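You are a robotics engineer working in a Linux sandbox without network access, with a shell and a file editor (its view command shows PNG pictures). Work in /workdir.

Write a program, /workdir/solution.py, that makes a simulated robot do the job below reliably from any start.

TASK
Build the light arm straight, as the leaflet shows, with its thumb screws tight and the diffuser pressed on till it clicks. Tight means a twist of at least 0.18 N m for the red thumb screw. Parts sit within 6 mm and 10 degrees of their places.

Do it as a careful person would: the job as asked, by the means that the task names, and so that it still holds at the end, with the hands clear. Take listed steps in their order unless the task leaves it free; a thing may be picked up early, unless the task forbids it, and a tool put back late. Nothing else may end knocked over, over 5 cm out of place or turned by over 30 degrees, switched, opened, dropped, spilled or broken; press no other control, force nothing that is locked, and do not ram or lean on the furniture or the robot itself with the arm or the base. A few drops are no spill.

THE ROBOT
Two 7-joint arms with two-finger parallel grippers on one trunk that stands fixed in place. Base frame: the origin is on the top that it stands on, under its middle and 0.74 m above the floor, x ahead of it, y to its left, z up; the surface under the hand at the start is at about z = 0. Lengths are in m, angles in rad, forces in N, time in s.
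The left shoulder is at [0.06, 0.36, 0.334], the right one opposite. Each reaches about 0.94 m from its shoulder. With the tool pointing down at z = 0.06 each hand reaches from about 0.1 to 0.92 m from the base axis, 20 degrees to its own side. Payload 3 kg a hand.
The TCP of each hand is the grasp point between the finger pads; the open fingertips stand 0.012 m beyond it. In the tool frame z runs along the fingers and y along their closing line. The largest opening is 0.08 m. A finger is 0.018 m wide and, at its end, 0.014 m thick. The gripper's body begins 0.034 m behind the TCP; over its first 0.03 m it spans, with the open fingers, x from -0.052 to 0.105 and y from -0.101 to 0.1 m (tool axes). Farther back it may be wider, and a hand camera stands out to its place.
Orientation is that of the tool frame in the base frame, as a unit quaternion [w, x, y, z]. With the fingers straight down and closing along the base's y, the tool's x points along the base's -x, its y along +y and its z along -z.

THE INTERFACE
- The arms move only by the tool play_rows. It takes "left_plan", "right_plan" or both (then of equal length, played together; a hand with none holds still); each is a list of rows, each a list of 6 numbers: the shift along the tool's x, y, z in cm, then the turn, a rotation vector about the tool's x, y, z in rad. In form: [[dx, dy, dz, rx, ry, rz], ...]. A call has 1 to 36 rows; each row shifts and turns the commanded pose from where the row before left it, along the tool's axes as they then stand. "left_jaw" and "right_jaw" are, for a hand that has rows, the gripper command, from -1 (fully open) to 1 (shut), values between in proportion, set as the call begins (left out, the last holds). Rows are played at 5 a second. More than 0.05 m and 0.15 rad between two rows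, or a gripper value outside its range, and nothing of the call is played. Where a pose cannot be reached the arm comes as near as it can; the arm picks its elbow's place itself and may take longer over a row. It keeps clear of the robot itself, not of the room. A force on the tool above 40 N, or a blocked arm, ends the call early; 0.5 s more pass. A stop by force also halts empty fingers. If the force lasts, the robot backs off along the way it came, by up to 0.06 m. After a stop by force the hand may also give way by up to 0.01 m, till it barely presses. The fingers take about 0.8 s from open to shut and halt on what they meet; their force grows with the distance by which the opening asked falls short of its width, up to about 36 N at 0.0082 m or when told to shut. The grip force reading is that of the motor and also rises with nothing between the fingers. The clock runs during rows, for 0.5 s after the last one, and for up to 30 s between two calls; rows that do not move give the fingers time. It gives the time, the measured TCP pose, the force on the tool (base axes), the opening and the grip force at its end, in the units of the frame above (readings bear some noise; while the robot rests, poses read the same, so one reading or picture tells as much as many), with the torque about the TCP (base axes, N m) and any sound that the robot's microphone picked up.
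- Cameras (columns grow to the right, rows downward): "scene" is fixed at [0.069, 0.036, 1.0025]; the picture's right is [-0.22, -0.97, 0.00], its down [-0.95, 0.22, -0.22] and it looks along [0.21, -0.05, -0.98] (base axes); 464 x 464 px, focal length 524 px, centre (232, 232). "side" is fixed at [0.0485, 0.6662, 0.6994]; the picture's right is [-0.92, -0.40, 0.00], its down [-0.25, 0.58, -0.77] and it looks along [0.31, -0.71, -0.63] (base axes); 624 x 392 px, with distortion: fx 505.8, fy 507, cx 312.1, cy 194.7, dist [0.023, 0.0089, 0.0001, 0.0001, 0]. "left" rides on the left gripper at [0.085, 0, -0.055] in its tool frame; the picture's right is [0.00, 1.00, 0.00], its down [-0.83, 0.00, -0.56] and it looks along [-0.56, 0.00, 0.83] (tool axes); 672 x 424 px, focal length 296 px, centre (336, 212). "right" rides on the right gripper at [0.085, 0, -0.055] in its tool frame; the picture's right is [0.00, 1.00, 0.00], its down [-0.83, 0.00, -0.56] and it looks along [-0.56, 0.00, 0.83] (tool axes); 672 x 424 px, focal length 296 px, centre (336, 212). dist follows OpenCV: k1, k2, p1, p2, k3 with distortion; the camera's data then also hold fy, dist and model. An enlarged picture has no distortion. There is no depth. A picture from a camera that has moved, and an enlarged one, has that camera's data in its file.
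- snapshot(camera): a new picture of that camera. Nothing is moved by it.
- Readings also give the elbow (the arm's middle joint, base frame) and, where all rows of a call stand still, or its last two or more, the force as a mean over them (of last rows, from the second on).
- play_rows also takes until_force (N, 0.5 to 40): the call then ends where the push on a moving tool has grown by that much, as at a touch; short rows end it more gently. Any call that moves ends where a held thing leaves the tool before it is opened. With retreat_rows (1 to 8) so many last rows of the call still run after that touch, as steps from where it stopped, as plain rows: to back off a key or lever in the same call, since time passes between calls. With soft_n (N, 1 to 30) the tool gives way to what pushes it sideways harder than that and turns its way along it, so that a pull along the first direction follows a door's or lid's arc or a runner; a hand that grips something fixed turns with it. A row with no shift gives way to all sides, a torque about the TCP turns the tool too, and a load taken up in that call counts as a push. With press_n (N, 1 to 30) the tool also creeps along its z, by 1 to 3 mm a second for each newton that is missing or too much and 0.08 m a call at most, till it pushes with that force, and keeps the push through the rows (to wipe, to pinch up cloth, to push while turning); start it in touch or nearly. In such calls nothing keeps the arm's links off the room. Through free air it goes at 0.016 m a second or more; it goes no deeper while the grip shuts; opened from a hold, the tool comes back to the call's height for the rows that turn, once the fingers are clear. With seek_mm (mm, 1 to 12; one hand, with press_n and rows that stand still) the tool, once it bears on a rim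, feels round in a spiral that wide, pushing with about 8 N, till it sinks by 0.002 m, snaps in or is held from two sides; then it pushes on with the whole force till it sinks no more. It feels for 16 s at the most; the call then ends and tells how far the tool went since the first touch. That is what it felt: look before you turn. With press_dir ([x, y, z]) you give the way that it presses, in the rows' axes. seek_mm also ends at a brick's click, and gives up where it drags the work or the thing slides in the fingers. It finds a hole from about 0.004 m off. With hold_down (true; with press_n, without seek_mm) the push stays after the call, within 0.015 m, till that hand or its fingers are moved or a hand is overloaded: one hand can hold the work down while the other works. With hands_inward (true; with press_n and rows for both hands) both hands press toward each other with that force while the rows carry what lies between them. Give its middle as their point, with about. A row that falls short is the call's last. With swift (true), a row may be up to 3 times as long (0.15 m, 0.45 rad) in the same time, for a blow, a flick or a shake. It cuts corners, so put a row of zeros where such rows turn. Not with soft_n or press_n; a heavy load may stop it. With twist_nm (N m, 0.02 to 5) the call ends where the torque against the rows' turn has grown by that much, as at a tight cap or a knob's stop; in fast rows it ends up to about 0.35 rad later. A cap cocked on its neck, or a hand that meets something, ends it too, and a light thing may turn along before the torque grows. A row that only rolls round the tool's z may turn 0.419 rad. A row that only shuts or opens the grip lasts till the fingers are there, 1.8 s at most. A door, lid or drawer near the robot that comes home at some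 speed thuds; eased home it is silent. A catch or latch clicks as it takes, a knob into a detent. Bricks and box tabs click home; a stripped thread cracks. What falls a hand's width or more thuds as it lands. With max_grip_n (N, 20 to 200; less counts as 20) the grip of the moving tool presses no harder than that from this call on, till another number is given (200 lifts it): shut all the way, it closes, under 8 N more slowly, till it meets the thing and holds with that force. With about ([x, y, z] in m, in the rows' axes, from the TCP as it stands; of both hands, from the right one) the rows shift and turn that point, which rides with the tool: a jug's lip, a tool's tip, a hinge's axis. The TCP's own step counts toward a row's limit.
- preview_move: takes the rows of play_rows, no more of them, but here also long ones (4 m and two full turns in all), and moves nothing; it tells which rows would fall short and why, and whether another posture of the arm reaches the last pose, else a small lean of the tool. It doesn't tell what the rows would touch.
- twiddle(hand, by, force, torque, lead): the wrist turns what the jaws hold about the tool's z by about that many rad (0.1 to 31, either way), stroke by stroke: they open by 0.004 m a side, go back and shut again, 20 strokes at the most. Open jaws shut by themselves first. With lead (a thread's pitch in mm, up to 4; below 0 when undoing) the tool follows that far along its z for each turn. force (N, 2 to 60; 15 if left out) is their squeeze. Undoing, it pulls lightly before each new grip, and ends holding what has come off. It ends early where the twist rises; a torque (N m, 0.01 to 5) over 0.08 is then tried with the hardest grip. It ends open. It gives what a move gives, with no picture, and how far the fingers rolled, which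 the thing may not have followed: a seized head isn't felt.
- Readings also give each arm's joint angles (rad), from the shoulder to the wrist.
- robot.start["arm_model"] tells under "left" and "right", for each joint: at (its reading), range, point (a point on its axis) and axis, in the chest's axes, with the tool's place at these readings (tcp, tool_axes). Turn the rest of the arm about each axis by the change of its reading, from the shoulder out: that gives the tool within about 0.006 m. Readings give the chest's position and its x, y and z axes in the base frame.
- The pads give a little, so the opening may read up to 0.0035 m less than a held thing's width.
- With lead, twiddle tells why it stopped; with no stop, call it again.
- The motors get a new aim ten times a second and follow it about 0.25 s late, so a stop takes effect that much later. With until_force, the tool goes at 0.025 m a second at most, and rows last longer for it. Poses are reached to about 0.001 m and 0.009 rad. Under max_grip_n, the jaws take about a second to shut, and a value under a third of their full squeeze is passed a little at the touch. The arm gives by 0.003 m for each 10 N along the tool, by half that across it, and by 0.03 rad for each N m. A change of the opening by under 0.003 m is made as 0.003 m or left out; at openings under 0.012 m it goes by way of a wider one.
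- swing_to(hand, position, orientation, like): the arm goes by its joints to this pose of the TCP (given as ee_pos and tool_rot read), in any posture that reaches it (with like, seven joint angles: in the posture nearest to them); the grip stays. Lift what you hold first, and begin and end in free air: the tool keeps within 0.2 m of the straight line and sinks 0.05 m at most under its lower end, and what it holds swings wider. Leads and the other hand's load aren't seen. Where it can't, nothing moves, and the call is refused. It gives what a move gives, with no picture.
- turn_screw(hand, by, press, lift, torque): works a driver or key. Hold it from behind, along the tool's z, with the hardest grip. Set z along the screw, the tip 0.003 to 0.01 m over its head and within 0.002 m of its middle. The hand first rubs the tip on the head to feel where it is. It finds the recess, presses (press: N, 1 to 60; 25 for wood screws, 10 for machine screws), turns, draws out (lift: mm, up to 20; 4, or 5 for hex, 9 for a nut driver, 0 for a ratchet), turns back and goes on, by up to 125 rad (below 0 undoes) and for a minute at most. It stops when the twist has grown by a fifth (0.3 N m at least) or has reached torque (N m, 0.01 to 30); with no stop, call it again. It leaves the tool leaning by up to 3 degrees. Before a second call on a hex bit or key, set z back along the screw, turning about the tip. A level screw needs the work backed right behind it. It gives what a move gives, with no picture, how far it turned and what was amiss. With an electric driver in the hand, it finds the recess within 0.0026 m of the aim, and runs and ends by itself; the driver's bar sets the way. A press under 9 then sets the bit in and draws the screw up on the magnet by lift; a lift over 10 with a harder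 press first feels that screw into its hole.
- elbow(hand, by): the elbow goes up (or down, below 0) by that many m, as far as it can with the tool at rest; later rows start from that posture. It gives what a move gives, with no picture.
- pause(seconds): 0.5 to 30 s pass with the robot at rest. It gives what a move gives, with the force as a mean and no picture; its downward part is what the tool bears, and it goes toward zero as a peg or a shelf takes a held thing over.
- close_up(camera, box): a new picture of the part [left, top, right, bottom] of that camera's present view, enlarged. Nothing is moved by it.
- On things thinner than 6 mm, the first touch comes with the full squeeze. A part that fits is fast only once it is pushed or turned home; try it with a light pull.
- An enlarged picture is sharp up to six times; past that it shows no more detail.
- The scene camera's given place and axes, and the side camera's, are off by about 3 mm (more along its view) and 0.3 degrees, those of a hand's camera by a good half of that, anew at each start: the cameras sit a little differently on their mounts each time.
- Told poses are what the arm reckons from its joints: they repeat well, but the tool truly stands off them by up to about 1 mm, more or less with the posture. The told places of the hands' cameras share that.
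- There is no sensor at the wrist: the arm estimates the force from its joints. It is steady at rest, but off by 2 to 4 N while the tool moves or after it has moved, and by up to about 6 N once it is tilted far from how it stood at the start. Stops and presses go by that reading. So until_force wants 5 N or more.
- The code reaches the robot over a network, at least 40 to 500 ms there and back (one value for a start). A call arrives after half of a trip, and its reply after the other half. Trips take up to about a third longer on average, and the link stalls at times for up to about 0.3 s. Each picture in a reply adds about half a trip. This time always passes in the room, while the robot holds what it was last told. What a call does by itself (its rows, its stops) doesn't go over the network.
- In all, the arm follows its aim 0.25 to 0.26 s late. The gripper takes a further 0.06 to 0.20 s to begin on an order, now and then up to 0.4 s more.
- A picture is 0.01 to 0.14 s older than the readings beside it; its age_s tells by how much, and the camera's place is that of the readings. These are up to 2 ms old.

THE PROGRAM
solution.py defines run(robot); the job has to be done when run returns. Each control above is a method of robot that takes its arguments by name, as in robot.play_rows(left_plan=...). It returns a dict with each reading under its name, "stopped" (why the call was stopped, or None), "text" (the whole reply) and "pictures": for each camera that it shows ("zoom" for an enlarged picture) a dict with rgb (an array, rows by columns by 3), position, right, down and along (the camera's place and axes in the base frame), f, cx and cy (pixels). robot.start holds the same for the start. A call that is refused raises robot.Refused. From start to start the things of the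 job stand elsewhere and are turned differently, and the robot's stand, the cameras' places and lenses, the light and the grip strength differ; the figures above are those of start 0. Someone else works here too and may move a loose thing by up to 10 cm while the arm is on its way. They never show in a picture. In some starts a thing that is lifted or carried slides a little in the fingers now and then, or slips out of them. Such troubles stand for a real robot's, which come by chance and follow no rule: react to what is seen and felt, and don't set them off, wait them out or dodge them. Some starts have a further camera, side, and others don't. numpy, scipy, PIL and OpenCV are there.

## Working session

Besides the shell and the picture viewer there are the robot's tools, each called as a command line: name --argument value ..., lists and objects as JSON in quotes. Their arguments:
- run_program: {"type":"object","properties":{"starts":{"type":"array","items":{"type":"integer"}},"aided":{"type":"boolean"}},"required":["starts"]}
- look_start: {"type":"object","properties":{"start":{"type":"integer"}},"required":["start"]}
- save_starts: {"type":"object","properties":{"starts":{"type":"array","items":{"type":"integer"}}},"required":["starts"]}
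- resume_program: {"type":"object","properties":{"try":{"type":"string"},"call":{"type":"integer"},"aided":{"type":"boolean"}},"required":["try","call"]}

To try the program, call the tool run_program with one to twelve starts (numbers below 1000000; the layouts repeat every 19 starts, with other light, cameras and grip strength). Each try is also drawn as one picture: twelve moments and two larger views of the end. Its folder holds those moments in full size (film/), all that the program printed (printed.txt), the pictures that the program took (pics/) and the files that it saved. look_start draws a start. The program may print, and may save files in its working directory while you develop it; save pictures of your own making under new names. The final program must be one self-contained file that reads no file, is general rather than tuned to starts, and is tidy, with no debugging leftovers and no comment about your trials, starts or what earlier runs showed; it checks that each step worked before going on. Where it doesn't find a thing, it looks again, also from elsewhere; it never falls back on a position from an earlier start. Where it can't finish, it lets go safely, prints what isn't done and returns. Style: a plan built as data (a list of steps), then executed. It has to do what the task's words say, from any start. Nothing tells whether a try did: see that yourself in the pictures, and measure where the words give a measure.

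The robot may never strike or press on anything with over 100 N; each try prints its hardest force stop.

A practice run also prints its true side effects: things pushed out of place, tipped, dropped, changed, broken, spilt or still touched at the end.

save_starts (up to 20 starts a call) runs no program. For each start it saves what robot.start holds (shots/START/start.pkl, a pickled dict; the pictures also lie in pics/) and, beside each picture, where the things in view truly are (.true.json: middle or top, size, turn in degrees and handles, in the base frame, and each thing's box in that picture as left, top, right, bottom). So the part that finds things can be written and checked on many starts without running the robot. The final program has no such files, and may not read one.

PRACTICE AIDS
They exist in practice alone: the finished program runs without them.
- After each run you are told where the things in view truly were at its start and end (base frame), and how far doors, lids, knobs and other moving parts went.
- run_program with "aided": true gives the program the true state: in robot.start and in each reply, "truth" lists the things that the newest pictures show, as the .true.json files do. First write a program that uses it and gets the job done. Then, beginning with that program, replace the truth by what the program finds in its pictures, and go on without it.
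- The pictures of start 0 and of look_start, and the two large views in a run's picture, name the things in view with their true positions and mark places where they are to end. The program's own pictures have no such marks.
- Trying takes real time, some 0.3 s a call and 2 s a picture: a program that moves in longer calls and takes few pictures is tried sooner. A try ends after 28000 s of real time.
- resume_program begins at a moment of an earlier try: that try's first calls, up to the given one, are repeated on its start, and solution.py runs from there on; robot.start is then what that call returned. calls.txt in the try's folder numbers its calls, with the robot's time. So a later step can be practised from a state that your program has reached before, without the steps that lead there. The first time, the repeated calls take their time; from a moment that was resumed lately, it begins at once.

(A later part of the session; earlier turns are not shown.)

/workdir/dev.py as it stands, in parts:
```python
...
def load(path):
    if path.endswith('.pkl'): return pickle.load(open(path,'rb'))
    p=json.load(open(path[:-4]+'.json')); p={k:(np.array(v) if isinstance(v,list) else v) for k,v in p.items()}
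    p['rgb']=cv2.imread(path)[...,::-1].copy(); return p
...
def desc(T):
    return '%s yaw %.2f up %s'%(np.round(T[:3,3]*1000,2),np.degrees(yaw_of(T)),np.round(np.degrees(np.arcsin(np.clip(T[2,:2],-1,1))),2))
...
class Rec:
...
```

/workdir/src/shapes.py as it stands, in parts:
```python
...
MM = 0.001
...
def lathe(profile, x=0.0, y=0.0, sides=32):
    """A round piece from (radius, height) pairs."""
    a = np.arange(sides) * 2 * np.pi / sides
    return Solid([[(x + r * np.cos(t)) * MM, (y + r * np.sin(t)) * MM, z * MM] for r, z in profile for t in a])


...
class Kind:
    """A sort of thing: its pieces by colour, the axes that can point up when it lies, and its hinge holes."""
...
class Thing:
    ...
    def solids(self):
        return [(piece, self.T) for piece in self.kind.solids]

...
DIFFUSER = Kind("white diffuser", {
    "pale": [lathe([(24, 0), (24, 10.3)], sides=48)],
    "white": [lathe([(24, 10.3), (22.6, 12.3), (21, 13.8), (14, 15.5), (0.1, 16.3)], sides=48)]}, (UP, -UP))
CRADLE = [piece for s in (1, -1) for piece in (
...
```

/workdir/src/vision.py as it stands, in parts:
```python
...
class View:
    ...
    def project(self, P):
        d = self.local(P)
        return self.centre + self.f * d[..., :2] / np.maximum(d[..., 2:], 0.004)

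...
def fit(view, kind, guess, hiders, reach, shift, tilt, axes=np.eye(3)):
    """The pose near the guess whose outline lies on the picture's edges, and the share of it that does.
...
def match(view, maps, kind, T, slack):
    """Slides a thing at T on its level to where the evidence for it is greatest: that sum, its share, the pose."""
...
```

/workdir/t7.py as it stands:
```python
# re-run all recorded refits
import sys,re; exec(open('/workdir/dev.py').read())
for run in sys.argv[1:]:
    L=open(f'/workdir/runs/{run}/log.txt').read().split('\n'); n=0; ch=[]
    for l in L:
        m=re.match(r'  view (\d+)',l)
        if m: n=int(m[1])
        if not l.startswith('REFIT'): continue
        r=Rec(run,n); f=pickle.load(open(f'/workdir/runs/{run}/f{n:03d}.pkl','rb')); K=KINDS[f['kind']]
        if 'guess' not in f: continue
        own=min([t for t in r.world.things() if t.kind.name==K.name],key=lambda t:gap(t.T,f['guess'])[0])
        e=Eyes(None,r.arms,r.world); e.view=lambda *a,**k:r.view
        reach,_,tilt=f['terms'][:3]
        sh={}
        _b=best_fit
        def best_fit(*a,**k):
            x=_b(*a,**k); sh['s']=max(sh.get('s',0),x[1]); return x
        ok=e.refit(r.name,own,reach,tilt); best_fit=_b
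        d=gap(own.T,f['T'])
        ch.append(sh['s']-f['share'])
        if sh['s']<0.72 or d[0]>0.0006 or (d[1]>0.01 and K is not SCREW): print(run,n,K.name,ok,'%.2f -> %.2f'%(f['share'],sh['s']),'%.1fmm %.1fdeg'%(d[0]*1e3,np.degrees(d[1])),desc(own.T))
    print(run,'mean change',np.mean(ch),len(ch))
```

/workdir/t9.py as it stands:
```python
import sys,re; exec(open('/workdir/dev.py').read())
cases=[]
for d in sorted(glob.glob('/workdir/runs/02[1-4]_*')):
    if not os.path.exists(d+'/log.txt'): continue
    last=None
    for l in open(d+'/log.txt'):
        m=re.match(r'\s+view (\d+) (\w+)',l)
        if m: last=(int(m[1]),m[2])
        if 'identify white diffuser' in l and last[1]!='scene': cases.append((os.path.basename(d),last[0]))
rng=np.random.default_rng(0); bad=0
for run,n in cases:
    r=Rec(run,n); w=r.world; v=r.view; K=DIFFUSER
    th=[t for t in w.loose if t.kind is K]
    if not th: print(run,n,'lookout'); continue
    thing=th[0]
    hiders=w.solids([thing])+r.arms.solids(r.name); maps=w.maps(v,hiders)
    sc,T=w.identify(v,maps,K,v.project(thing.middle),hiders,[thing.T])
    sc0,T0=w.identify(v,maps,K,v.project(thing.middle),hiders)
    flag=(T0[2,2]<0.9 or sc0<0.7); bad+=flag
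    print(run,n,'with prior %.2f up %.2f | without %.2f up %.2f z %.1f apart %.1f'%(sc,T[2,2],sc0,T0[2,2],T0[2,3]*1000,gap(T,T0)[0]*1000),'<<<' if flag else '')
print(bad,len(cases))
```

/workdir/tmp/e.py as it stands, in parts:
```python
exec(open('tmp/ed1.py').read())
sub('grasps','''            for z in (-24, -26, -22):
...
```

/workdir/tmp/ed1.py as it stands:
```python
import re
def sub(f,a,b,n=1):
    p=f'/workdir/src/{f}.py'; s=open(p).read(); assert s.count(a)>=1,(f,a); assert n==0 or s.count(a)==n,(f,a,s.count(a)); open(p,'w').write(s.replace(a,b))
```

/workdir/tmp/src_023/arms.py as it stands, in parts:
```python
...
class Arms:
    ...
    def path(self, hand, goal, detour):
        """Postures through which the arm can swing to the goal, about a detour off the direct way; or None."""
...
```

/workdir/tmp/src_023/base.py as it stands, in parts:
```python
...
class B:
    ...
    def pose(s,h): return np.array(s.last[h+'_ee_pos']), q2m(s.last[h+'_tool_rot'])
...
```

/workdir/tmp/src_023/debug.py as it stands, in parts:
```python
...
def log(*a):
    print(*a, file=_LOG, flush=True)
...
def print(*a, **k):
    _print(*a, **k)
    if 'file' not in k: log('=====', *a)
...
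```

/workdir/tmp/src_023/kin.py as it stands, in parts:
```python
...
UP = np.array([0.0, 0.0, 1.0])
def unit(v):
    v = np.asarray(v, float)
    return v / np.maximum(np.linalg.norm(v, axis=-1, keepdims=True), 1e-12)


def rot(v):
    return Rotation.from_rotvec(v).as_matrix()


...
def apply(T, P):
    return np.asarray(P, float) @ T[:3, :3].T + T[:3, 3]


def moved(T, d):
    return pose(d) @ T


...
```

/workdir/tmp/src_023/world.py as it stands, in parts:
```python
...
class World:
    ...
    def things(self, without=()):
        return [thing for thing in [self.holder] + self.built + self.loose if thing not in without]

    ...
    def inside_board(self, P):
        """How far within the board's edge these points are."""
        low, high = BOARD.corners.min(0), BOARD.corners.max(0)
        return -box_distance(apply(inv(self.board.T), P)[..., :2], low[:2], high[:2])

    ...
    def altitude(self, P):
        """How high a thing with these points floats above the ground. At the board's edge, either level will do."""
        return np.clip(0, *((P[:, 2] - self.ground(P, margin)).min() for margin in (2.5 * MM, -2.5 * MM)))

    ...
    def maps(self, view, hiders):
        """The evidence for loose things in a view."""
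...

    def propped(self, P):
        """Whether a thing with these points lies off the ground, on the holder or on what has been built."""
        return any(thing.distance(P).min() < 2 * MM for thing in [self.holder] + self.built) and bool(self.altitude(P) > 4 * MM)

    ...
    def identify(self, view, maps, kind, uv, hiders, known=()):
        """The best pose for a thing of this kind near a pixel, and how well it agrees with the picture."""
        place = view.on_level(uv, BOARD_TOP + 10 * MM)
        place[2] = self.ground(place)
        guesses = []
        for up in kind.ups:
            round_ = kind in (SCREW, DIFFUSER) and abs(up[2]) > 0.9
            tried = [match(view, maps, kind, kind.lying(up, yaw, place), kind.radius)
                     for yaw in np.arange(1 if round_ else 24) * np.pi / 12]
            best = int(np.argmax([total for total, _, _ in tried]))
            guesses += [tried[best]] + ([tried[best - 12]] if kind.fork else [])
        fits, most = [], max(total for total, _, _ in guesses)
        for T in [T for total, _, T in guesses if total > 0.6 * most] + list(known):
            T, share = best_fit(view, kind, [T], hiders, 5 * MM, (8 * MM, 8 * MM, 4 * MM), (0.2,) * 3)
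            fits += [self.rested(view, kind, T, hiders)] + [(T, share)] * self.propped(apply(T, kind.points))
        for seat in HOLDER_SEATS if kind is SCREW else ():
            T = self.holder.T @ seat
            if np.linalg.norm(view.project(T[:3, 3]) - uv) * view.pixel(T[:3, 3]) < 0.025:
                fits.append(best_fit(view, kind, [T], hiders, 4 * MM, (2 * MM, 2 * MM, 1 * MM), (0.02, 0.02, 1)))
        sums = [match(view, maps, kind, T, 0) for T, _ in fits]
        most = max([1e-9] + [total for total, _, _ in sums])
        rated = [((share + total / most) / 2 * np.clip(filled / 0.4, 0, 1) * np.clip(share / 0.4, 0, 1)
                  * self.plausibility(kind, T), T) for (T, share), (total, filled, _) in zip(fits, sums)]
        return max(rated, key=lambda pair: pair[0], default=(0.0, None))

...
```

View /workdir/tmp/sv.png

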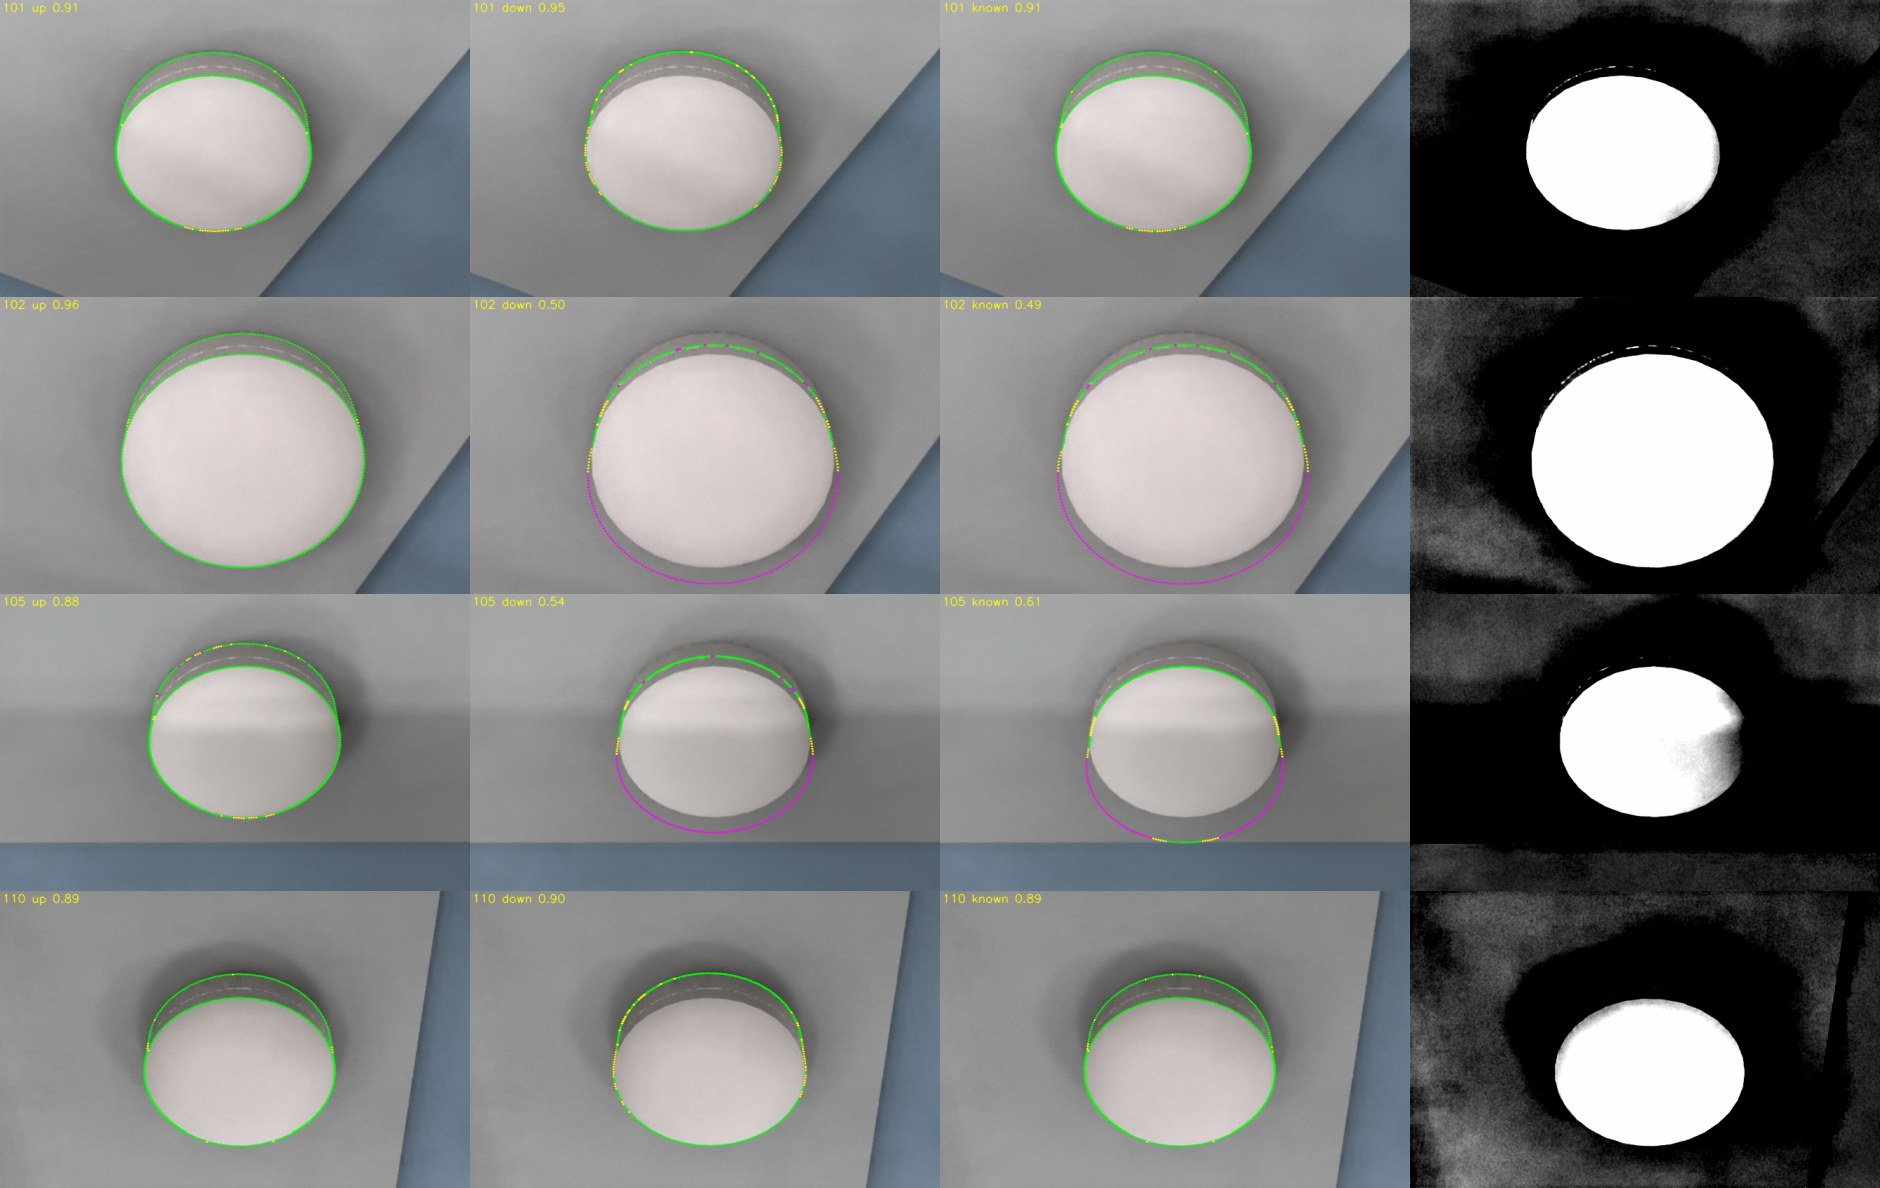

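```bash
cd /workdir && cat > t11.py <<'EOF'
import sys,re; exec(open('/workdir/dev.py').read())
cases=[]
for d in sorted(glob.glob('/workdir/runs/023_*')):
    last=None
    for l in open(d+'/log.txt'):
        m=re.match(r'\s+view (\d+) (\w+)',l)
        if m: last=(int(m[1]),m[2])
        if re.match('(REFIT|HELD) True white diffuser share 0.[89]',l) and '-1.   ] moved' not in l and '-0.999] moved' not in l: cases.append((os.path.basename(d),last[0],l[:4]))
data=[]
for run,n,what in cases:
    r=Rec(run,n); f=pickle.load(open(f'/workdir/runs/{run}/f{n:03d}.pkl','rb'))
    if f['T'][2,2]<0: continue
    own=[t for t in r.world.things() if t.kind.name==DIFFUSER.name]
    data.append((r.view,f['T'],r.world.solids(own)+r.arms.solids(r.name),what))
print(len(data))
def mk(h,prof): return Kind('d',{"pale":[lathe([(24,0),(24,h)],sides=48)],"white":[lathe([(24,h)]+prof,sides=48)]},(UP,-UP))
def ell(h,top,p=2): return [(max(24*np.cos(a)**(2/p),0.1),h+(top-h)*np.sin(a)**(2/p)) for a in np.radians([20,40,60,75,90])]
for name,K in [('now',DIFFUSER)]+[('ell %.1f %.1f %.1f'%(h,t,p),mk(h,ell(h,t,p))) for h,t,p in ((10.3,16.3,2),(10.3,16.3,1.7),(10.3,16.3,1.4),(10,16,2),(10,16,1.7),(10.6,16.3,1.7),(11,16.3,1.7),(10.6,16.3,1.4))]:
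    res=[fit(v,K,T,hd,2*MM,(3*MM,)*3,(0.05,)*3) for v,T,hd,_ in data]
    dz=np.array([r[0][:3,3]-d[1][:3,3] for r,d in zip(res,data)])*1000
    print(name,'share %.3f min %.2f'%(np.mean([r[1] for r in res]),min(r[1] for r in res)),'dz %.2f +- %.2f'%(dz[:,2].mean(),dz[:,2].std()),'dxy rms %.2f'%np.sqrt((dz[:,:2]**2).sum(1).mean()))
EOF
OMP_NUM_THREADS=1 python3 t11.py
```

```text
64
now share 0.862 min 0.61 dz 0.11 +- 0.18 dxy rms 0.19
ell 10.3 16.3 2.0 share 0.828 min 0.59 dz 0.26 +- 0.38 dxy rms 0.54
ell 10.3 16.3 1.7 share 0.820 min 0.57 dz 0.35 +- 0.48 dxy rms 0.58
ell 10.3 16.3 1.4 share 0.803 min 0.52 dz 0.51 +- 0.68 dxy rms 0.69
ell 10.0 16.0 2.0 share 0.788 min 0.52 dz 0.48 +- 0.36 dxy rms 0.35
ell 10.0 16.0 1.7 share 0.787 min 0.55 dz 0.57 +- 0.45 dxy rms 0.37
ell 10.6 16.3 1.7 share 0.866 min 0.60 dz 0.14 +- 0.56 dxy rms 0.49
ell 11.0 16.3 1.7 share 0.907 min 0.67 dz -0.36 +- 0.58 dxy rms 0.19
ell 10.6 16.3 1.4 share 0.842 min 0.59 dz 0.32 +- 0.81 dxy rms 0.63
```

```bash
cd /workdir && python3 - <<'EOF'
s=open('t11.py').read()
s=s[:s.index("for name,K in")]+'''
for name,K in [('ell %.1f %.1f %.1f'%(h,t,p),mk(h,ell(h,t,p))) for h,t,p in ((11,16.3,2),(11,17,2),(11,16,2),(11,16.5,2),(11.3,16.3,2),(11.3,17,2),(11,17,1.7),(10.8,16.5,2),(11,16.5,2.3),(11.5,16.5,2),(11,17.5,2))]:
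'''+s[s.index("    res=[fit"):]
open('t11.py','w').write(s)
EOF
OMP_NUM_THREADS=1 python3 t11.py; python3 - <<'EOF'
import json,glob
f=sorted(glob.glob('/workdir/shots/*/pics/*scene.true.json'))[0]
for t in json.load(open(f)):
    print(t) if 'diff' in str(t) else 0
EOF
```

```text
64
ell 11.0 16.3 2.0 share 0.916 min 0.69 dz -0.53 +- 0.39 dxy rms 0.20
ell 11.0 17.0 2.0 share 0.910 min 0.70 dz -0.63 +- 0.28 dxy rms 0.23
ell 11.0 16.0 2.0 share 0.916 min 0.69 dz -0.50 +- 0.44 dxy rms 0.20
ell 11.0 16.5 2.0 share 0.916 min 0.70 dz -0.56 +- 0.36 dxy rms 0.21
ell 11.3 16.3 2.0 share 0.889 min 0.64 dz -0.94 +- 0.37 dxy rms 0.46
ell 11.3 17.0 2.0 share 0.881 min 0.62 dz -1.05 +- 0.25 dxy rms 0.57
ell 11.0 17.0 1.7 share 0.915 min 0.68 dz -0.45 +- 0.48 dxy rms 0.19
ell 10.8 16.5 2.0 share 0.912 min 0.69 dz -0.27 +- 0.37 dxy rms 0.17
ell 11.0 16.5 2.3 share 0.870 min 0.68 dz -0.71 +- 0.23 dxy rms 0.27
ell 11.5 16.5 2.0 share 0.858 min 0.58 dz -1.24 +- 0.32 dxy rms 0.78
ell 11.0 17.5 2.0 share 0.893 min 0.69 dz -0.71 +- 0.22 dxy rms 0.27
```

```bash
cd /workdir && python3 - <<'EOF'
exec(open('tmp/ed1.py').read())
sub('shapes','''[lathe([(24, 0), (24, 10.3)], sides=48)]''','''[lathe([(24, 0), (24, 10.8)], sides=48)]''')
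sub('shapes','''[(24, 10.3), (22.6, 12.3), (21, 13.8), (14, 15.5), (0.1, 16.3)]''','''[(24, 10.8), (22.6, 12.7), (18.4, 14.5), (12, 15.7), (0.1, 16.4)]''')
sub('world','''        fits, most = [], max(total for total, _, _ in guesses)
''','''        if kind is DIFFUSER and abs(self.inside_board(place)) < kind.radius:
            guesses += [match(view, maps, kind, self.tipped(kind, T), 5 * MM) for _, _, T in guesses]
        fits, most = [], max(total for total, _, _ in guesses)
''')
sub('world','''    def propped(self, P):''','''    def tipped(self, kind, T):
        """The pose that a thing lying flat at T has once it has tipped over the board's edge."""
        middle = apply(T, kind.middle)
        inward = unit([*(self.inside_board(middle + MM * np.eye(3)[:2]) - self.inside_board(middle)), 0])
        T = pose(middle, rot(0.25 * np.cross(inward, UP))) @ pose(-middle) @ T
        return moved(T, -self.altitude(apply(T, kind.points)) * UP)

    def propped(self, P):''')
EOF
OMP_NUM_THREADS=1 python3 t9.py
```

```text
021_start40 70 with prior 0.91 up 1.00 | without 0.91 up 1.00 z 6.8 apart 0.0 
021_start40 103 with prior 0.92 up 1.00 | without 0.92 up 1.00 z 7.1 apart 0.0 
021_start41 150 with prior 0.92 up 1.00 | without 0.92 up 1.00 z 7.1 apart 0.0 
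021_start42 117 with prior 0.82 up 0.96 | without 0.65 up -0.94 z 24.6 apart 18.0 <<<
021_start43 104 with prior 0.94 up 1.00 | without 0.94 up 1.00 z -0.5 apart 0.0 
021_start45 124 with prior 0.93 up 1.00 | without 0.93 up 1.00 z 6.9 apart 0.0 
021_start47 99 with prior 0.94 up 0.97 | without 0.94 up 0.97 z 4.8 apart 0.0 
021_start48 110 with prior 0.90 up 1.00 | without 0.90 up 1.00 z 6.7 apart 0.0 
021_start51 82 with prior 0.92 up 0.95 | without 0.92 up 0.95 z 6.8 apart 0.0 
022_start38 51 with prior 0.93 up 1.00 | without 0.93 up 1.00 z 6.6 apart 0.0 
022_start38 102 with prior 0.91 up 1.00 | without 0.91 up 1.00 z 6.7 apart 0.0 
022_start39 51 with prior 0.93 up 1.00 | without 0.93 up 1.00 z 7.1 apart 0.0 
022_start39 85 with prior 0.92 up 1.00 | without 0.92 up 1.00 z 7.2 apart 0.0 
022_start39 119 with prior 0.87 up 1.00 | without 0.87 up 1.00 z 7.1 apart 0.0 
022_start44 56 with prior 0.93 up 0.97 | without 0.93 up 0.97 z 5.1 apart 0.0 
022_start46 98 with prior 0.95 up 0.96 | without 0.94 up 0.96 z 6.2 apart 0.0 
022_start49 111 with prior 0.93 up 1.00 | without 0.93 up 1.00 z 7.4 apart 0.0 
022_start50 119 with prior 0.93 up 1.00 | without 0.93 up 1.00 z -0.5 apart 0.0 
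022_start52 111 with prior 0.93 up 0.98 | without 0.93 up 0.98 z 4.5 apart 0.0 
022_start54 109 with prior 0.93 up 1.00 | without 0.93 up 1.00 z -0.9 apart 0.0 
022_start54 113 with prior 0.93 up 1.00 | without 0.93 up 1.00 z -0.9 apart 0.0 
022_start55 106 with prior 0.92 up 1.00 | without 0.92 up 1.00 z 7.2 apart 0.0 
022_start56 143 with prior 0.95 up 0.97 | without 0.95 up 0.97 z 4.9 apart 0.0 
023_start53 110 with prior 0.91 up 1.00 | without 0.91 up 1.00 z 7.4 apart 0.0 
023_start57 101 with prior 0.91 up 1.00 | without 0.91 up 1.00 z 7.0 apart 0.0 
023_start57 105 with prior 0.88 up 1.00 | without 0.89 up 1.00 z 7.0 apart 0.0 
023_start57 110 with prior 0.92 up 1.00 | without 0.92 up 1.00 z 7.5 apart 0.0 
023_start58 40 with prior 0.91 up 1.00 | without 0.91 up 1.00 z 6.7 apart 0.0 
023_start58 45 with prior 0.93 up 1.00 | without 0.93 up 1.00 z 6.7 apart 0.0 
023_start58 47 with prior 0.91 up 1.00 | without 0.91 up 1.00 z 6.7 apart 0.0 
023_start58 52 with prior 0.91 up 1.00 | without 0.91 up 1.00 z 6.7 apart 0.0 
023_start58 124 with prior 0.89 up 1.00 | without 0.89 up 1.00 z 7.3 apart 0.0 
023_start58 128 with prior 0.88 up 1.00 | without 0.88 up 1.00 z 7.3 apart 0.0 
023_start59 72 with prior 0.92 up 1.00 | without 0.92 up 1.00 z 7.1 apart 0.0 
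023_start60 103 with prior 0.92 up 1.00 | without 0.92 up 1.00 z 7.6 apart 0.0 
023_start61 128 with prior 0.82 up 0.96 | without 0.66 up 0.99 z 10.6 apart 7.2 <<<
023_start62 115 with prior 0.93 up 1.00 | without 0.93 up 1.00 z -0.8 apart 0.0 
023_start63 51 with prior 0.94 up 0.97 | without 0.94 up 0.97 z 5.2 apart 0.0 
023_start63 102 with prior 0.94 up 0.97 | without 0.94 up 0.97 z 5.2 apart 0.0 
023_start64 110 with prior 0.93 up 1.00 | without 0.93 up 1.00 z 7.0 apart 0.0 
023_start65 102 with prior 0.94 up 0.96 | without 0.94 up 0.96 z 6.0 apart 0.0 
023_start66 101 with prior 0.94 up 0.97 | without 0.94 up 0.97 z 5.1 apart 0.0 
023_start67 114 with prior 0.89 up 1.00 | without 0.89 up 1.00 z 6.4 apart 0.0 
2 43
```

```bash
cd /workdir && python3 - <<'EOF'
exec(open('tmp/ed1.py').read())
sub('shapes','''[lathe([(24, 0), (24, 10.8)], sides=48)]''','''[lathe([(23.9, 0), (23.9, 10.8)], sides=48)]''')
sub('shapes','''[(24, 10.8), (22.6, 12.7), (18.4, 14.5)''','''[(23.9, 10.8), (22.5, 12.7), (18.3, 14.5)''')
EOF
OMP_NUM_THREADS=1 python3 t9.py | awk '{print $1,$2,$5,$7,$10,$12,$14,$17}' | column -c 200; cat t3.py | head -50; ls shots | wc -l
```

```text
exec(open('dev.py').read())
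import re
r=Rec('012_start0',23); print({k:v for k,v in r.pic.items() if k!='rgb'})
for run in sys.argv[1:]:
    L=open(f'runs/{run}/log.txt').read().split('\n'); n=0
    for l in L:
        if l.startswith('  view'): n=int(l.split()[1]); cam=l.split()[2]
        if cam!='scene' if n else False:
            if 'identify red' in l or (l.startswith('REFIT') and 'red' in l and abs(float(re.findall(r'up \[(.*?)\]',l)[0].split()[2]))<0.6):
                r=Rec(run,n); T0=pickle.load(open(f'runs/{run}/f{n:03d}.pkl','rb'))['T']; own=min([t for t in r.world.loose if t.kind is SCREW],key=lambda t:gap(t.T,T0)[0])
                hid=r.world.solids([own])+r.arms.solids(r.name); s,T=r.world.identify(r.view,r.world.maps(r.view,hid),SCREW,r.view.project(own.middle),hid)
                print(run,n,cam,'%.2f'%s,'mid',np.round(apply(T,SCREW.middle)*1000,1),'heading %.1f tilt %.1f'%(np.degrees(np.arctan2(T[1,2],T[0,2])),np.degrees(np.arccos(T[2,2]))),'phi %.0f'%np.degrees(np.arcsin(unit(T[:3,3]-r.view.eye)@T[:3,2])))
            if 'OFFERED' in l or l.startswith('HELD') and 'red' in l:
                r=Rec(run,n); f=pickle.load(open(f'runs/{run}/f{n:03d}.pkl','rb')); T,s=best_fit(r.view,SCREW,[f['guess']],r.arms.solids(r.name),*f['terms']); H=inv(r.tool)@T
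                print(run,n,cam,l[:7],'%.2f'%s,np.round(T[:3,3]*1000,2),np.round(T[:3,2],3),'in tool',np.round(H[:3,3]*1000,2),np.round(H[:3,2],3),'tip',np.round(apply(T,[0,0,-0.045])*1000,2))
19bash: column: command not found
```

```bash
cd /workdir && (OMP_NUM_THREADS=1 python3 t7.py 023_start53 023_start58 023_start60 023_start62 > tmp/a.txt 2>&1 & OMP_NUM_THREADS=1 python3 t7.py 023_start63 023_start64 023_start66 023_start67 > tmp/b.txt 2>&1; wait); cat tmp/a.txt tmp/b.txt; head -30 t5.py; head -30 t4.py
```

```text
023_start53 66 short gold arm True 0.70 -> 0.70 0.1mm 0.0deg [365.69  37.75   7.92] yaw -90.25 up [-0.08 -0.01]
023_start53 115 white diffuser True 0.92 -> 0.96 0.2mm 0.7deg [364.77 -29.27  23.25] yaw -30.12 up [0.06 0.02]
023_start53 116 white diffuser True 0.95 -> 0.96 0.3mm 1.1deg [364.58 -29.26  22.08] yaw -30.31 up [ 0.09 -0.01]
023_start53 mean change 0.0019139615829180255 54
023_start58 87 white diffuser True 0.97 -> 0.97 0.2mm 0.8deg [ 344.74 -135.22    7.42] yaw 1.43 up [-0.2   0.29]
023_start58 125 white diffuser True 0.96 -> 0.95 0.5mm 1.0deg [269.79   0.25  18.95] yaw 0.27 up [ 0.22 -0.55]
023_start58 133 white diffuser True 0.94 -> 0.97 0.3mm 0.9deg [364.6  -79.83  23.54] yaw 119.08 up [-0.11  0.23]
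023_start58 134 white diffuser True 0.92 -> 0.96 0.3mm 0.9deg [364.82 -80.05  22.56] yaw 119.12 up [-0.12  0.29]
023_start58 mean change 0.0015340097246879657 58
023_start60 63 short gold arm True 0.81 -> 0.81 0.6mm 0.2deg [365.13  37.99   8.28] yaw -89.45 up [0.04 0.14]
023_start60 104 white diffuser True 0.96 -> 0.47 1.7mm 13.5deg [230.08  80.98   5.45] yaw 4.58 up [14.34  1.48]
023_start60 105 white diffuser True 0.96 -> 0.97 0.2mm 0.8deg [229.39  81.44   7.65] yaw 0.48 up [-0.06  0.2 ]
023_start60 109 white diffuser True 0.95 -> 0.97 0.3mm 0.8deg [366.4  -30.51  23.19] yaw -60.75 up [-0.   -0.05]
023_start60 110 white diffuser True 0.93 -> 0.97 0.3mm 0.8deg [366.25 -30.14  22.21] yaw -61.08 up [-0.03 -0.05]
023_start60 mean change -0.008107626170793969 52
023_start62 92 short gold arm True 0.78 -> 0.78 0.6mm 0.2deg [363.9  -61.54   7.91] yaw -88.93 up [-0.01  0.01]
023_start62 116 white diffuser True 0.97 -> 0.98 0.2mm 1.2deg [ 502.16 -309.85   -0.51] yaw -7.55 up [-0.1  -0.02]
023_start62 120 white diffuser True 0.96 -> 0.97 0.3mm 0.7deg [ 365.22 -129.09   22.9 ] yaw -30.55 up [-0.37 -0.29]
023_start62 121 white diffuser True 0.96 -> 0.97 0.2mm 0.7deg [ 364.81 -129.01   22.  ] yaw -30.42 up [-0.3  -0.26]
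023_start62 mean change 0.0004455417503574649 53
023_start63 107 white diffuser True 0.93 -> 0.96 0.3mm 0.9deg [365.22 -27.52  22.8 ] yaw -150.56 up [0.13 0.1 ]
023_start63 108 white diffuser True 0.95 -> 0.97 0.3mm 1.1deg [364.77 -27.96  21.74] yaw -150.91 up [0.13 0.06]
023_start63 mean change 0.0011296208166849642 50
023_start64 50 short gold arm True 0.71 -> 0.71 0.0mm 0.0deg [316.07 -64.04   8.24] yaw -90.30 up [-0.1   0.05]
023_start64 83 short gold arm True 0.71 -> 0.71 0.4mm 0.0deg [315.94 -63.24   8.33] yaw -90.34 up [-0.01  0.  ]
023_start64 111 white diffuser True 0.97 -> 0.97 0.2mm 0.9deg [ 305.23 -251.63    7.59] yaw 5.84 up [0.05 0.03]
023_start64 115 white diffuser True 0.95 -> 0.97 0.2mm 0.7deg [ 313.77 -128.33   22.94] yaw 29.37 up [-0.24  0.05]
023_start64 116 white diffuser True 0.95 -> 0.96 0.2mm 0.6deg [ 313.69 -128.8    21.92] yaw 29.45 up [-0.25  0.08]
023_start64 mean change 0.0005837847833826839 53
023_start66 57 short gold arm True 0.69 -> 0.69 0.1mm 0.0deg [364.46 -13.48   7.73] yaw -89.68 up [-0.1   0.05]
023_start66 60 short gold arm True 0.65 -> 0.65 0.0mm 0.0deg [364.46 -13.26   7.92] yaw -89.68 up [-0.08  0.02]
023_start66 81 red thumb screw True 0.69 -> 0.69 0.3mm 0.5deg [486.32  -9.89  13.64] yaw 16.97 up [53.47 33.94]
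023_start66 106 white diffuser True 0.94 -> 0.97 0.2mm 0.8deg [365.66 -78.24  23.35] yaw 150.28 up [-0.05  0.18]
023_start66 107 white diffuser True 0.95 -> 0.97 0.2mm 0.9deg [365.66 -78.65  22.3 ] yaw 150.39 up [-0.03  0.19]
023_start66 mean change 0.0010643669067196293 50
023_start67 77 short gold arm True 0.65 -> 0.65 0.2mm 0.0deg [365.64 -11.53   7.83] yaw -90.22 up [-0.03 -0.02]
023_start67 115 white diffuser True 0.98 -> 0.97 0.2mm 1.1deg [ 380.72 -209.8     6.82] yaw -0.28 up [0.04 0.14]
023_start67 119 white diffuser True 0.94 -> 0.97 0.3mm 0.9deg [364.9  -77.29  23.21] yaw 59.61 up [-0.14 -0.09]
023_start67 120 white diffuser True 0.94 -> 0.97 0.3mm 0.8deg [364.6  -77.43  22.15] yaw 59.56 up [-0.15 -0.12]
023_start67 mean change 0.0010314116463845534 54
exec(open('dev.py').read())
import time
# lying screw: which neck grasps allow a handover?
for upv in SCREW.ups[:2]:
    t=Thing(SCREW,SCREW.lying(upv,0.3,np.array([0.3,0.2,0.0])))
    up=t.T[2,:3]
    print('up',up)
    gs=sorted(grasps(SCREW,up),key=lambda g:strain(g,t.T@g.tool))
    for g in gs[:60]:
        lean=np.arccos(np.clip(-g.tool[2,2],-1,1))
        opts=[o for o in grasps(SCREW,-g.tool[:3,2],LEAST_SPREAD,np.pi) if -o.tool[2,2]>=np.cos(0.26) and abs(o.tool[:3,1]@g.tool[:3,1])>0.95]
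        ok=[o for o in opts if hands_fit(g,o) and clears_itself(SCREW,o)]
        print(np.round(g.tool[:3,3]*1000,1),np.round(g.tool[:3,2],2),np.round(g.tool[:3,0],2),'w',g.width,'cost %.2f strain %.2f'%(g.cost,strain(g,t.T@g.tool)),'lean %.2f'%lean,'clear',clears_itself(SCREW,g),len(opts),len(ok))
exec(open('dev.py').read())
r=Rec('012_start15',63); f=pickle.load(open('runs/012_start15/f063.pkl','rb'))
g=Grasp(inv(f['T'])@r.tool,0.0095); print(desc(g.tool), g.tool[:3,2])
for o in grasps(SCREW,-g.tool[:3,2],LEAST_SPREAD,np.pi):
    if -o.tool[2,2]>=np.cos(0.26): print(np.round(o.tool[:3,3]*1000,1),np.round(o.tool[:3,2],2),'par %.2f'%(o.tool[:3,1]@g.tool[:3,1]),hands_fit(g,o),[ (round(1000*hand_distance(a.tool,a.width+s,hand_points(b.tool,b.width+s)),1),round(1000*hand_distance(a.tool,a.width,apply(b.tool,BODY_POINTS)),1)) for a,b in ((g,o),(o,g)) for s in (0,WIDE)]) if abs(o.tool[:3,1]@g.tool[:3,1])>0.95 and o.width>0.02 else None
print('mounts')
w=r.world
for K,p,yaw in ((LAMP,[0.254,-0.270,0],8),(DIFFUSER,[0.135,-0.217,0],0),(LAMP,[0.158,-0.255,0],87),(SCREW,[0.141,-0.238,0],-58)):
    w.set_board(pose([0.315,0.0935,0.008])@turn(z=-np.pi/2)); w.built=[Thing(GRIP,w.board.T)]; t=Thing(K,K.lying(K.ups[0],np.radians(yaw),np.array(p))); w.loose=[t]; pl=Planner(r.arms,w); r.arms.reading['left_joint angles']=r.arms.parked['left']; r.arms.reading['right_joint angles']=r.arms.parked['right']
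    n=0; print(K.name,'inside',w.inside_board(t.points).max())
    for gr in sorted(grasps(K,t.T[2,:3]),key=lambda g:strain(g,t.T@g.tool))[:400:16]:
        tool=t.T@gr.tool; a,b=pl.room(tool,gr.width+NARROW,[t])
        print('  ',np.round(tool[:3,3]*1000),np.round(tool[:3,2],2),np.round(tool[:3,1],2),'ground %.1f least %.1f'%(a*1000,b*1000),clears_itself(K,gr),[bool(r.arms.postures(h,[above(tool),tool],alone=True)) for h in HANDS],[len(postures(h,tool)) for h in HANDS])
```

```bash
cd /workdir && cat > t12.py <<'EOF'
import sys,re; exec(open('/workdir/dev.py').read())
cases=[]
for d in sorted(sum([glob.glob('/workdir/runs/'+p) for p in sys.argv[1:]],[])):
    last=None; k=0
    for l in open(d+'/log.txt'):
        m=re.match(r'\s+view (\d+) (\w+)',l)
        if m: last=(int(m[1]),m[2])
        m=re.match(r'\s+identify white diffuser (0\.\d+) \[(.*?)\].*up \[(.*?)\]',l)
        if m and last[1]=='scene':
            k+=1
            if k<=3 or k%3==0: cases.append((os.path.basename(d),last[0],float(m[1]),np.array(m[2].split(),float)/1000,float(m[3].split()[2])))
for run,n,old,p,up in cases:
    r=Rec(run,n); w=r.world; v=r.view; K=DIFFUSER
    w.loose=[t for t in w.loose if t.kind is not K]
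    hiders=w.solids()+r.arms.solids(r.name); maps=w.maps(v,hiders)
    sc,T=w.identify(v,maps,K,v.project(p+[0,0,0.008*up]),hiders)
    flag=(old>=0.6)!=(sc>=0.6) or (sc>=0.6 and (T[2,2]<0.9 or sc<0.75))
    if flag or os.environ.get('A'): print(run,n,'old %.2f up %.2f'%(old,up),np.round(p*1000),'new %.2f'%sc,desc(T),'%.2f'%T[2,2],'<<<' if flag else '')
print(len(cases))
EOF
(OMP_NUM_THREADS=1 python3 t12.py '021_*' '022_start[34]*' > tmp/a.txt 2>&1 & OMP_NUM_THREADS=1 python3 t12.py '022_start5*' '023_*' > tmp/b.txt 2>&1; wait); cat tmp/a.txt tmp/b.txt; OMP_NUM_THREADS=1 python3 t9.py | grep -v "0.9. up 1.00 | without 0.9. up 1.00"
```

```text
021_start40 5 old 0.63 up 0.89 [ 264. -219.   18.] new 0.82 [ 265.86 -223.7    29.54] yaw 5.16 up [-10.57 -26.83] -0.87 <<<
021_start40 21 old 0.62 up 0.89 [ 264. -219.   18.] new 0.81 [ 265.3  -223.92   29.71] yaw 4.41 up [ -9.78 -27.07] -0.87 <<<
021_start40 40 old 0.97 up 0.97 [ 341. -239.   12.] new 0.90 [ 341.9  -240.     25.66] yaw 15.19 up [-10.08 -11.69] -0.96 <<<
021_start40 67 old 0.62 up 0.90 [ 265. -220.   17.] new 0.82 [ 266.15 -223.77   29.39] yaw 5.67 up [-12.02 -24.59] -0.89 <<<
021_start40 80 old 0.98 up 0.97 [ 340. -239.   13.] new 0.90 [ 342.   -239.53   26.19] yaw -0.98 up [-14.37  -3.14] -0.97 <<<
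021_start40 81 old 0.97 up 0.97 [ 341. -239.   13.] new 0.90 [ 341.97 -239.91   25.82] yaw 16.23 up [-10.66 -11.27] -0.96 <<<
021_start45 80 old 0.84 up -0.75 [ 321. -133.   32.] new 0.73 [ 311.71 -134.98   16.86] yaw 5.40 up [-22.6   -1.09] 0.92 <<<
021_start51 5 old 0.96 up 0.83 [ 382. -244.   13.] new 0.88 [ 381.86 -250.11   21.31] yaw 3.18 up [ -1.88 -31.64] -0.85 <<<
021_start51 5 old 0.96 up 0.84 [ 381. -244.   13.] new 0.88 [ 381.86 -250.12   21.32] yaw 3.34 up [ -1.75 -31.69] -0.85 <<<
021_start51 5 old 0.96 up 0.84 [ 381. -244.   13.] new 0.88 [ 381.87 -250.13   21.29] yaw 3.26 up [ -1.8  -31.59] -0.85 <<<
021_start51 56 old 0.86 up 0.97 [ 381. -249.    8.] new 0.87 [ 381.88 -252.48   20.03] yaw -3.22 up [ -5.32 -21.52] -0.93 <<<
86
022_start54 22 old 0.98 up 0.96 [133. -64.   6.] new 0.88 [135.44 -64.98  16.26] yaw 9.16 up [-0.08 -0.15] -1.00 <<<
022_start54 56 old 0.98 up 0.96 [134. -64.   6.] new 0.88 [135.44 -65.    16.26] yaw 9.23 up [-0.08 -0.15] -1.00 <<<
022_start54 73 old 0.98 up 0.96 [134. -64.   6.] new 0.88 [135.45 -64.99  16.26] yaw 9.07 up [-0.07 -0.15] -1.00 <<<
022_start54 107 old 0.98 up 0.96 [134. -64.   6.] new 0.88 [135.44 -65.01  16.26] yaw 9.42 up [-0.07 -0.14] -1.00 <<<
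023_start58 42 old 0.95 up 1.00 [ 345. -136.    8.] new 0.86 [ 343.84 -135.59   24.16] yaw -0.06 up [-0.26 -0.05] -1.00 <<<
023_start58 49 old 0.95 up 1.00 [ 345. -136.    8.] new 0.85 [ 343.94 -135.73   24.18] yaw -0.75 up [-0.26 -0.06] -1.00 <<<
023_start58 64 old 0.95 up 1.00 [ 345. -136.    8.] new 0.85 [ 343.96 -135.72   24.18] yaw -0.59 up [-0.26 -0.07] -1.00 <<<
023_start58 85 old 0.95 up 1.00 [ 345. -135.    8.] new 0.86 [ 343.83 -135.33   24.17] yaw 0.43 up [-0.26 -0.03] -1.00 <<<
023_start59 5 old 0.96 up 0.97 [ 344. -241.    9.] new 0.90 [ 344.11 -240.77   24.14] yaw -0.49 up [ -8.02 -10.8 ] -0.97 <<<
023_start59 22 old 0.96 up 0.97 [ 344. -241.    9.] new 0.90 [ 344.01 -240.63   24.4 ] yaw -0.03 up [ -7.65 -10.91] -0.97 <<<
023_start59 40 old 0.96 up 0.97 [ 344. -241.    9.] new 0.90 [ 343.97 -240.4    24.64] yaw -2.78 up [ -8.32 -11.  ] -0.97 <<<
023_start59 83 old 0.97 up 0.97 [ 344. -240.   10.] new 0.90 [ 343.98 -240.4    24.61] yaw -1.73 up [ -8.33 -10.96] -0.97 <<<
023_start63 5 old 0.89 up -0.88 [ 308. -203.   22.] new 0.89 [ 307.94 -202.88   21.53] yaw 0.36 up [  5.66 -27.19] -0.88 <<<
023_start63 18 old 0.89 up -0.88 [ 308. -203.   22.] new 0.89 [ 307.96 -202.92   21.45] yaw -2.20 up [  3.86 -27.85] -0.88 <<<
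023_start63 35 old 0.81 up 0.97 [ 308. -198.    6.] new 0.89 [ 307.89 -203.02   21.51] yaw 1.72 up [  6.71 -27.03] -0.88 <<<
023_start63 79 old 0.97 up 0.88 [ 309. -198.   11.] new 0.89 [ 307.8  -202.96   21.71] yaw -3.02 up [  3.97 -28.29] -0.88 <<<
023_start65 5 old 0.58 up -0.80 [ 206. -266.   24.] new 0.79 [ 210.85 -264.8    28.34] yaw 1.81 up [-41.74  -1.16] -0.75 <<<
023_start65 53 old 0.60 up -0.80 [ 205. -266.   24.] new 0.82 [ 210.83 -265.94   26.21] yaw 0.34 up [-42.96  -0.64] -0.73 <<<
023_start67 5 old 0.81 up -0.74 [ 213. -230.   30.] new 0.90 [ 218.4  -221.08   24.78] yaw 5.65 up [ 6.32 11.74] -0.97 <<<
023_start67 5 old 0.82 up 0.74 [ 209. -223.   23.] new 0.91 [ 218.39 -221.83   22.26] yaw -3.80 up [15.57  2.98] -0.96 <<<
023_start67 82 old 0.85 up -0.75 [ 209. -229.   29.] new 0.91 [ 214.51 -220.76   21.9 ] yaw -4.83 up [14.02  3.43] -0.97 <<<
120
021_start42 117 with prior 0.81 up 0.96 | without 0.64 up -0.94 z 24.6 apart 17.5 <<<
021_start47 99 with prior 0.95 up 0.97 | without 0.95 up 0.97 z 5.3 apart 0.0 
021_start51 82 with prior 0.93 up 0.95 | without 0.93 up 0.95 z 7.2 apart 0.0 
022_start39 119 with prior 0.88 up 1.00 | without 0.88 up 1.00 z 7.6 apart 0.0 
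022_start44 56 with prior 0.94 up 0.97 | without 0.94 up 0.97 z 5.6 apart 0.0 
022_start46 98 with prior 0.95 up 0.96 | without 0.95 up 0.96 z 6.7 apart 0.0 
022_start52 111 with prior 0.94 up 0.98 | without 0.94 up 0.98 z 4.9 apart 0.0 
022_start56 143 with prior 0.95 up 0.97 | without 0.95 up 0.97 z 5.3 apart 0.0 
023_start57 105 with prior 0.89 up 1.00 | without 0.90 up 1.00 z 7.5 apart 0.0 
023_start58 124 with prior 0.89 up 1.00 | without 0.88 up 1.00 z 7.8 apart 0.0 
023_start58 128 with prior 0.89 up 1.00 | without 0.89 up 1.00 z 7.8 apart 0.0 
023_start61 128 with prior 0.80 up 0.96 | without 0.66 up -0.94 z 23.9 apart 17.1 <<<
023_start63 51 with prior 0.95 up 0.97 | without 0.95 up 0.97 z 5.7 apart 0.0 
023_start63 102 with prior 0.95 up 0.97 | without 0.95 up 0.97 z 5.7 apart 0.0 
023_start65 102 with prior 0.95 up 0.96 | without 0.95 up 0.96 z 6.5 apart 0.0 
023_start66 101 with prior 0.95 up 0.97 | without 0.95 up 0.97 z 5.5 apart 0.0 
2 43
```

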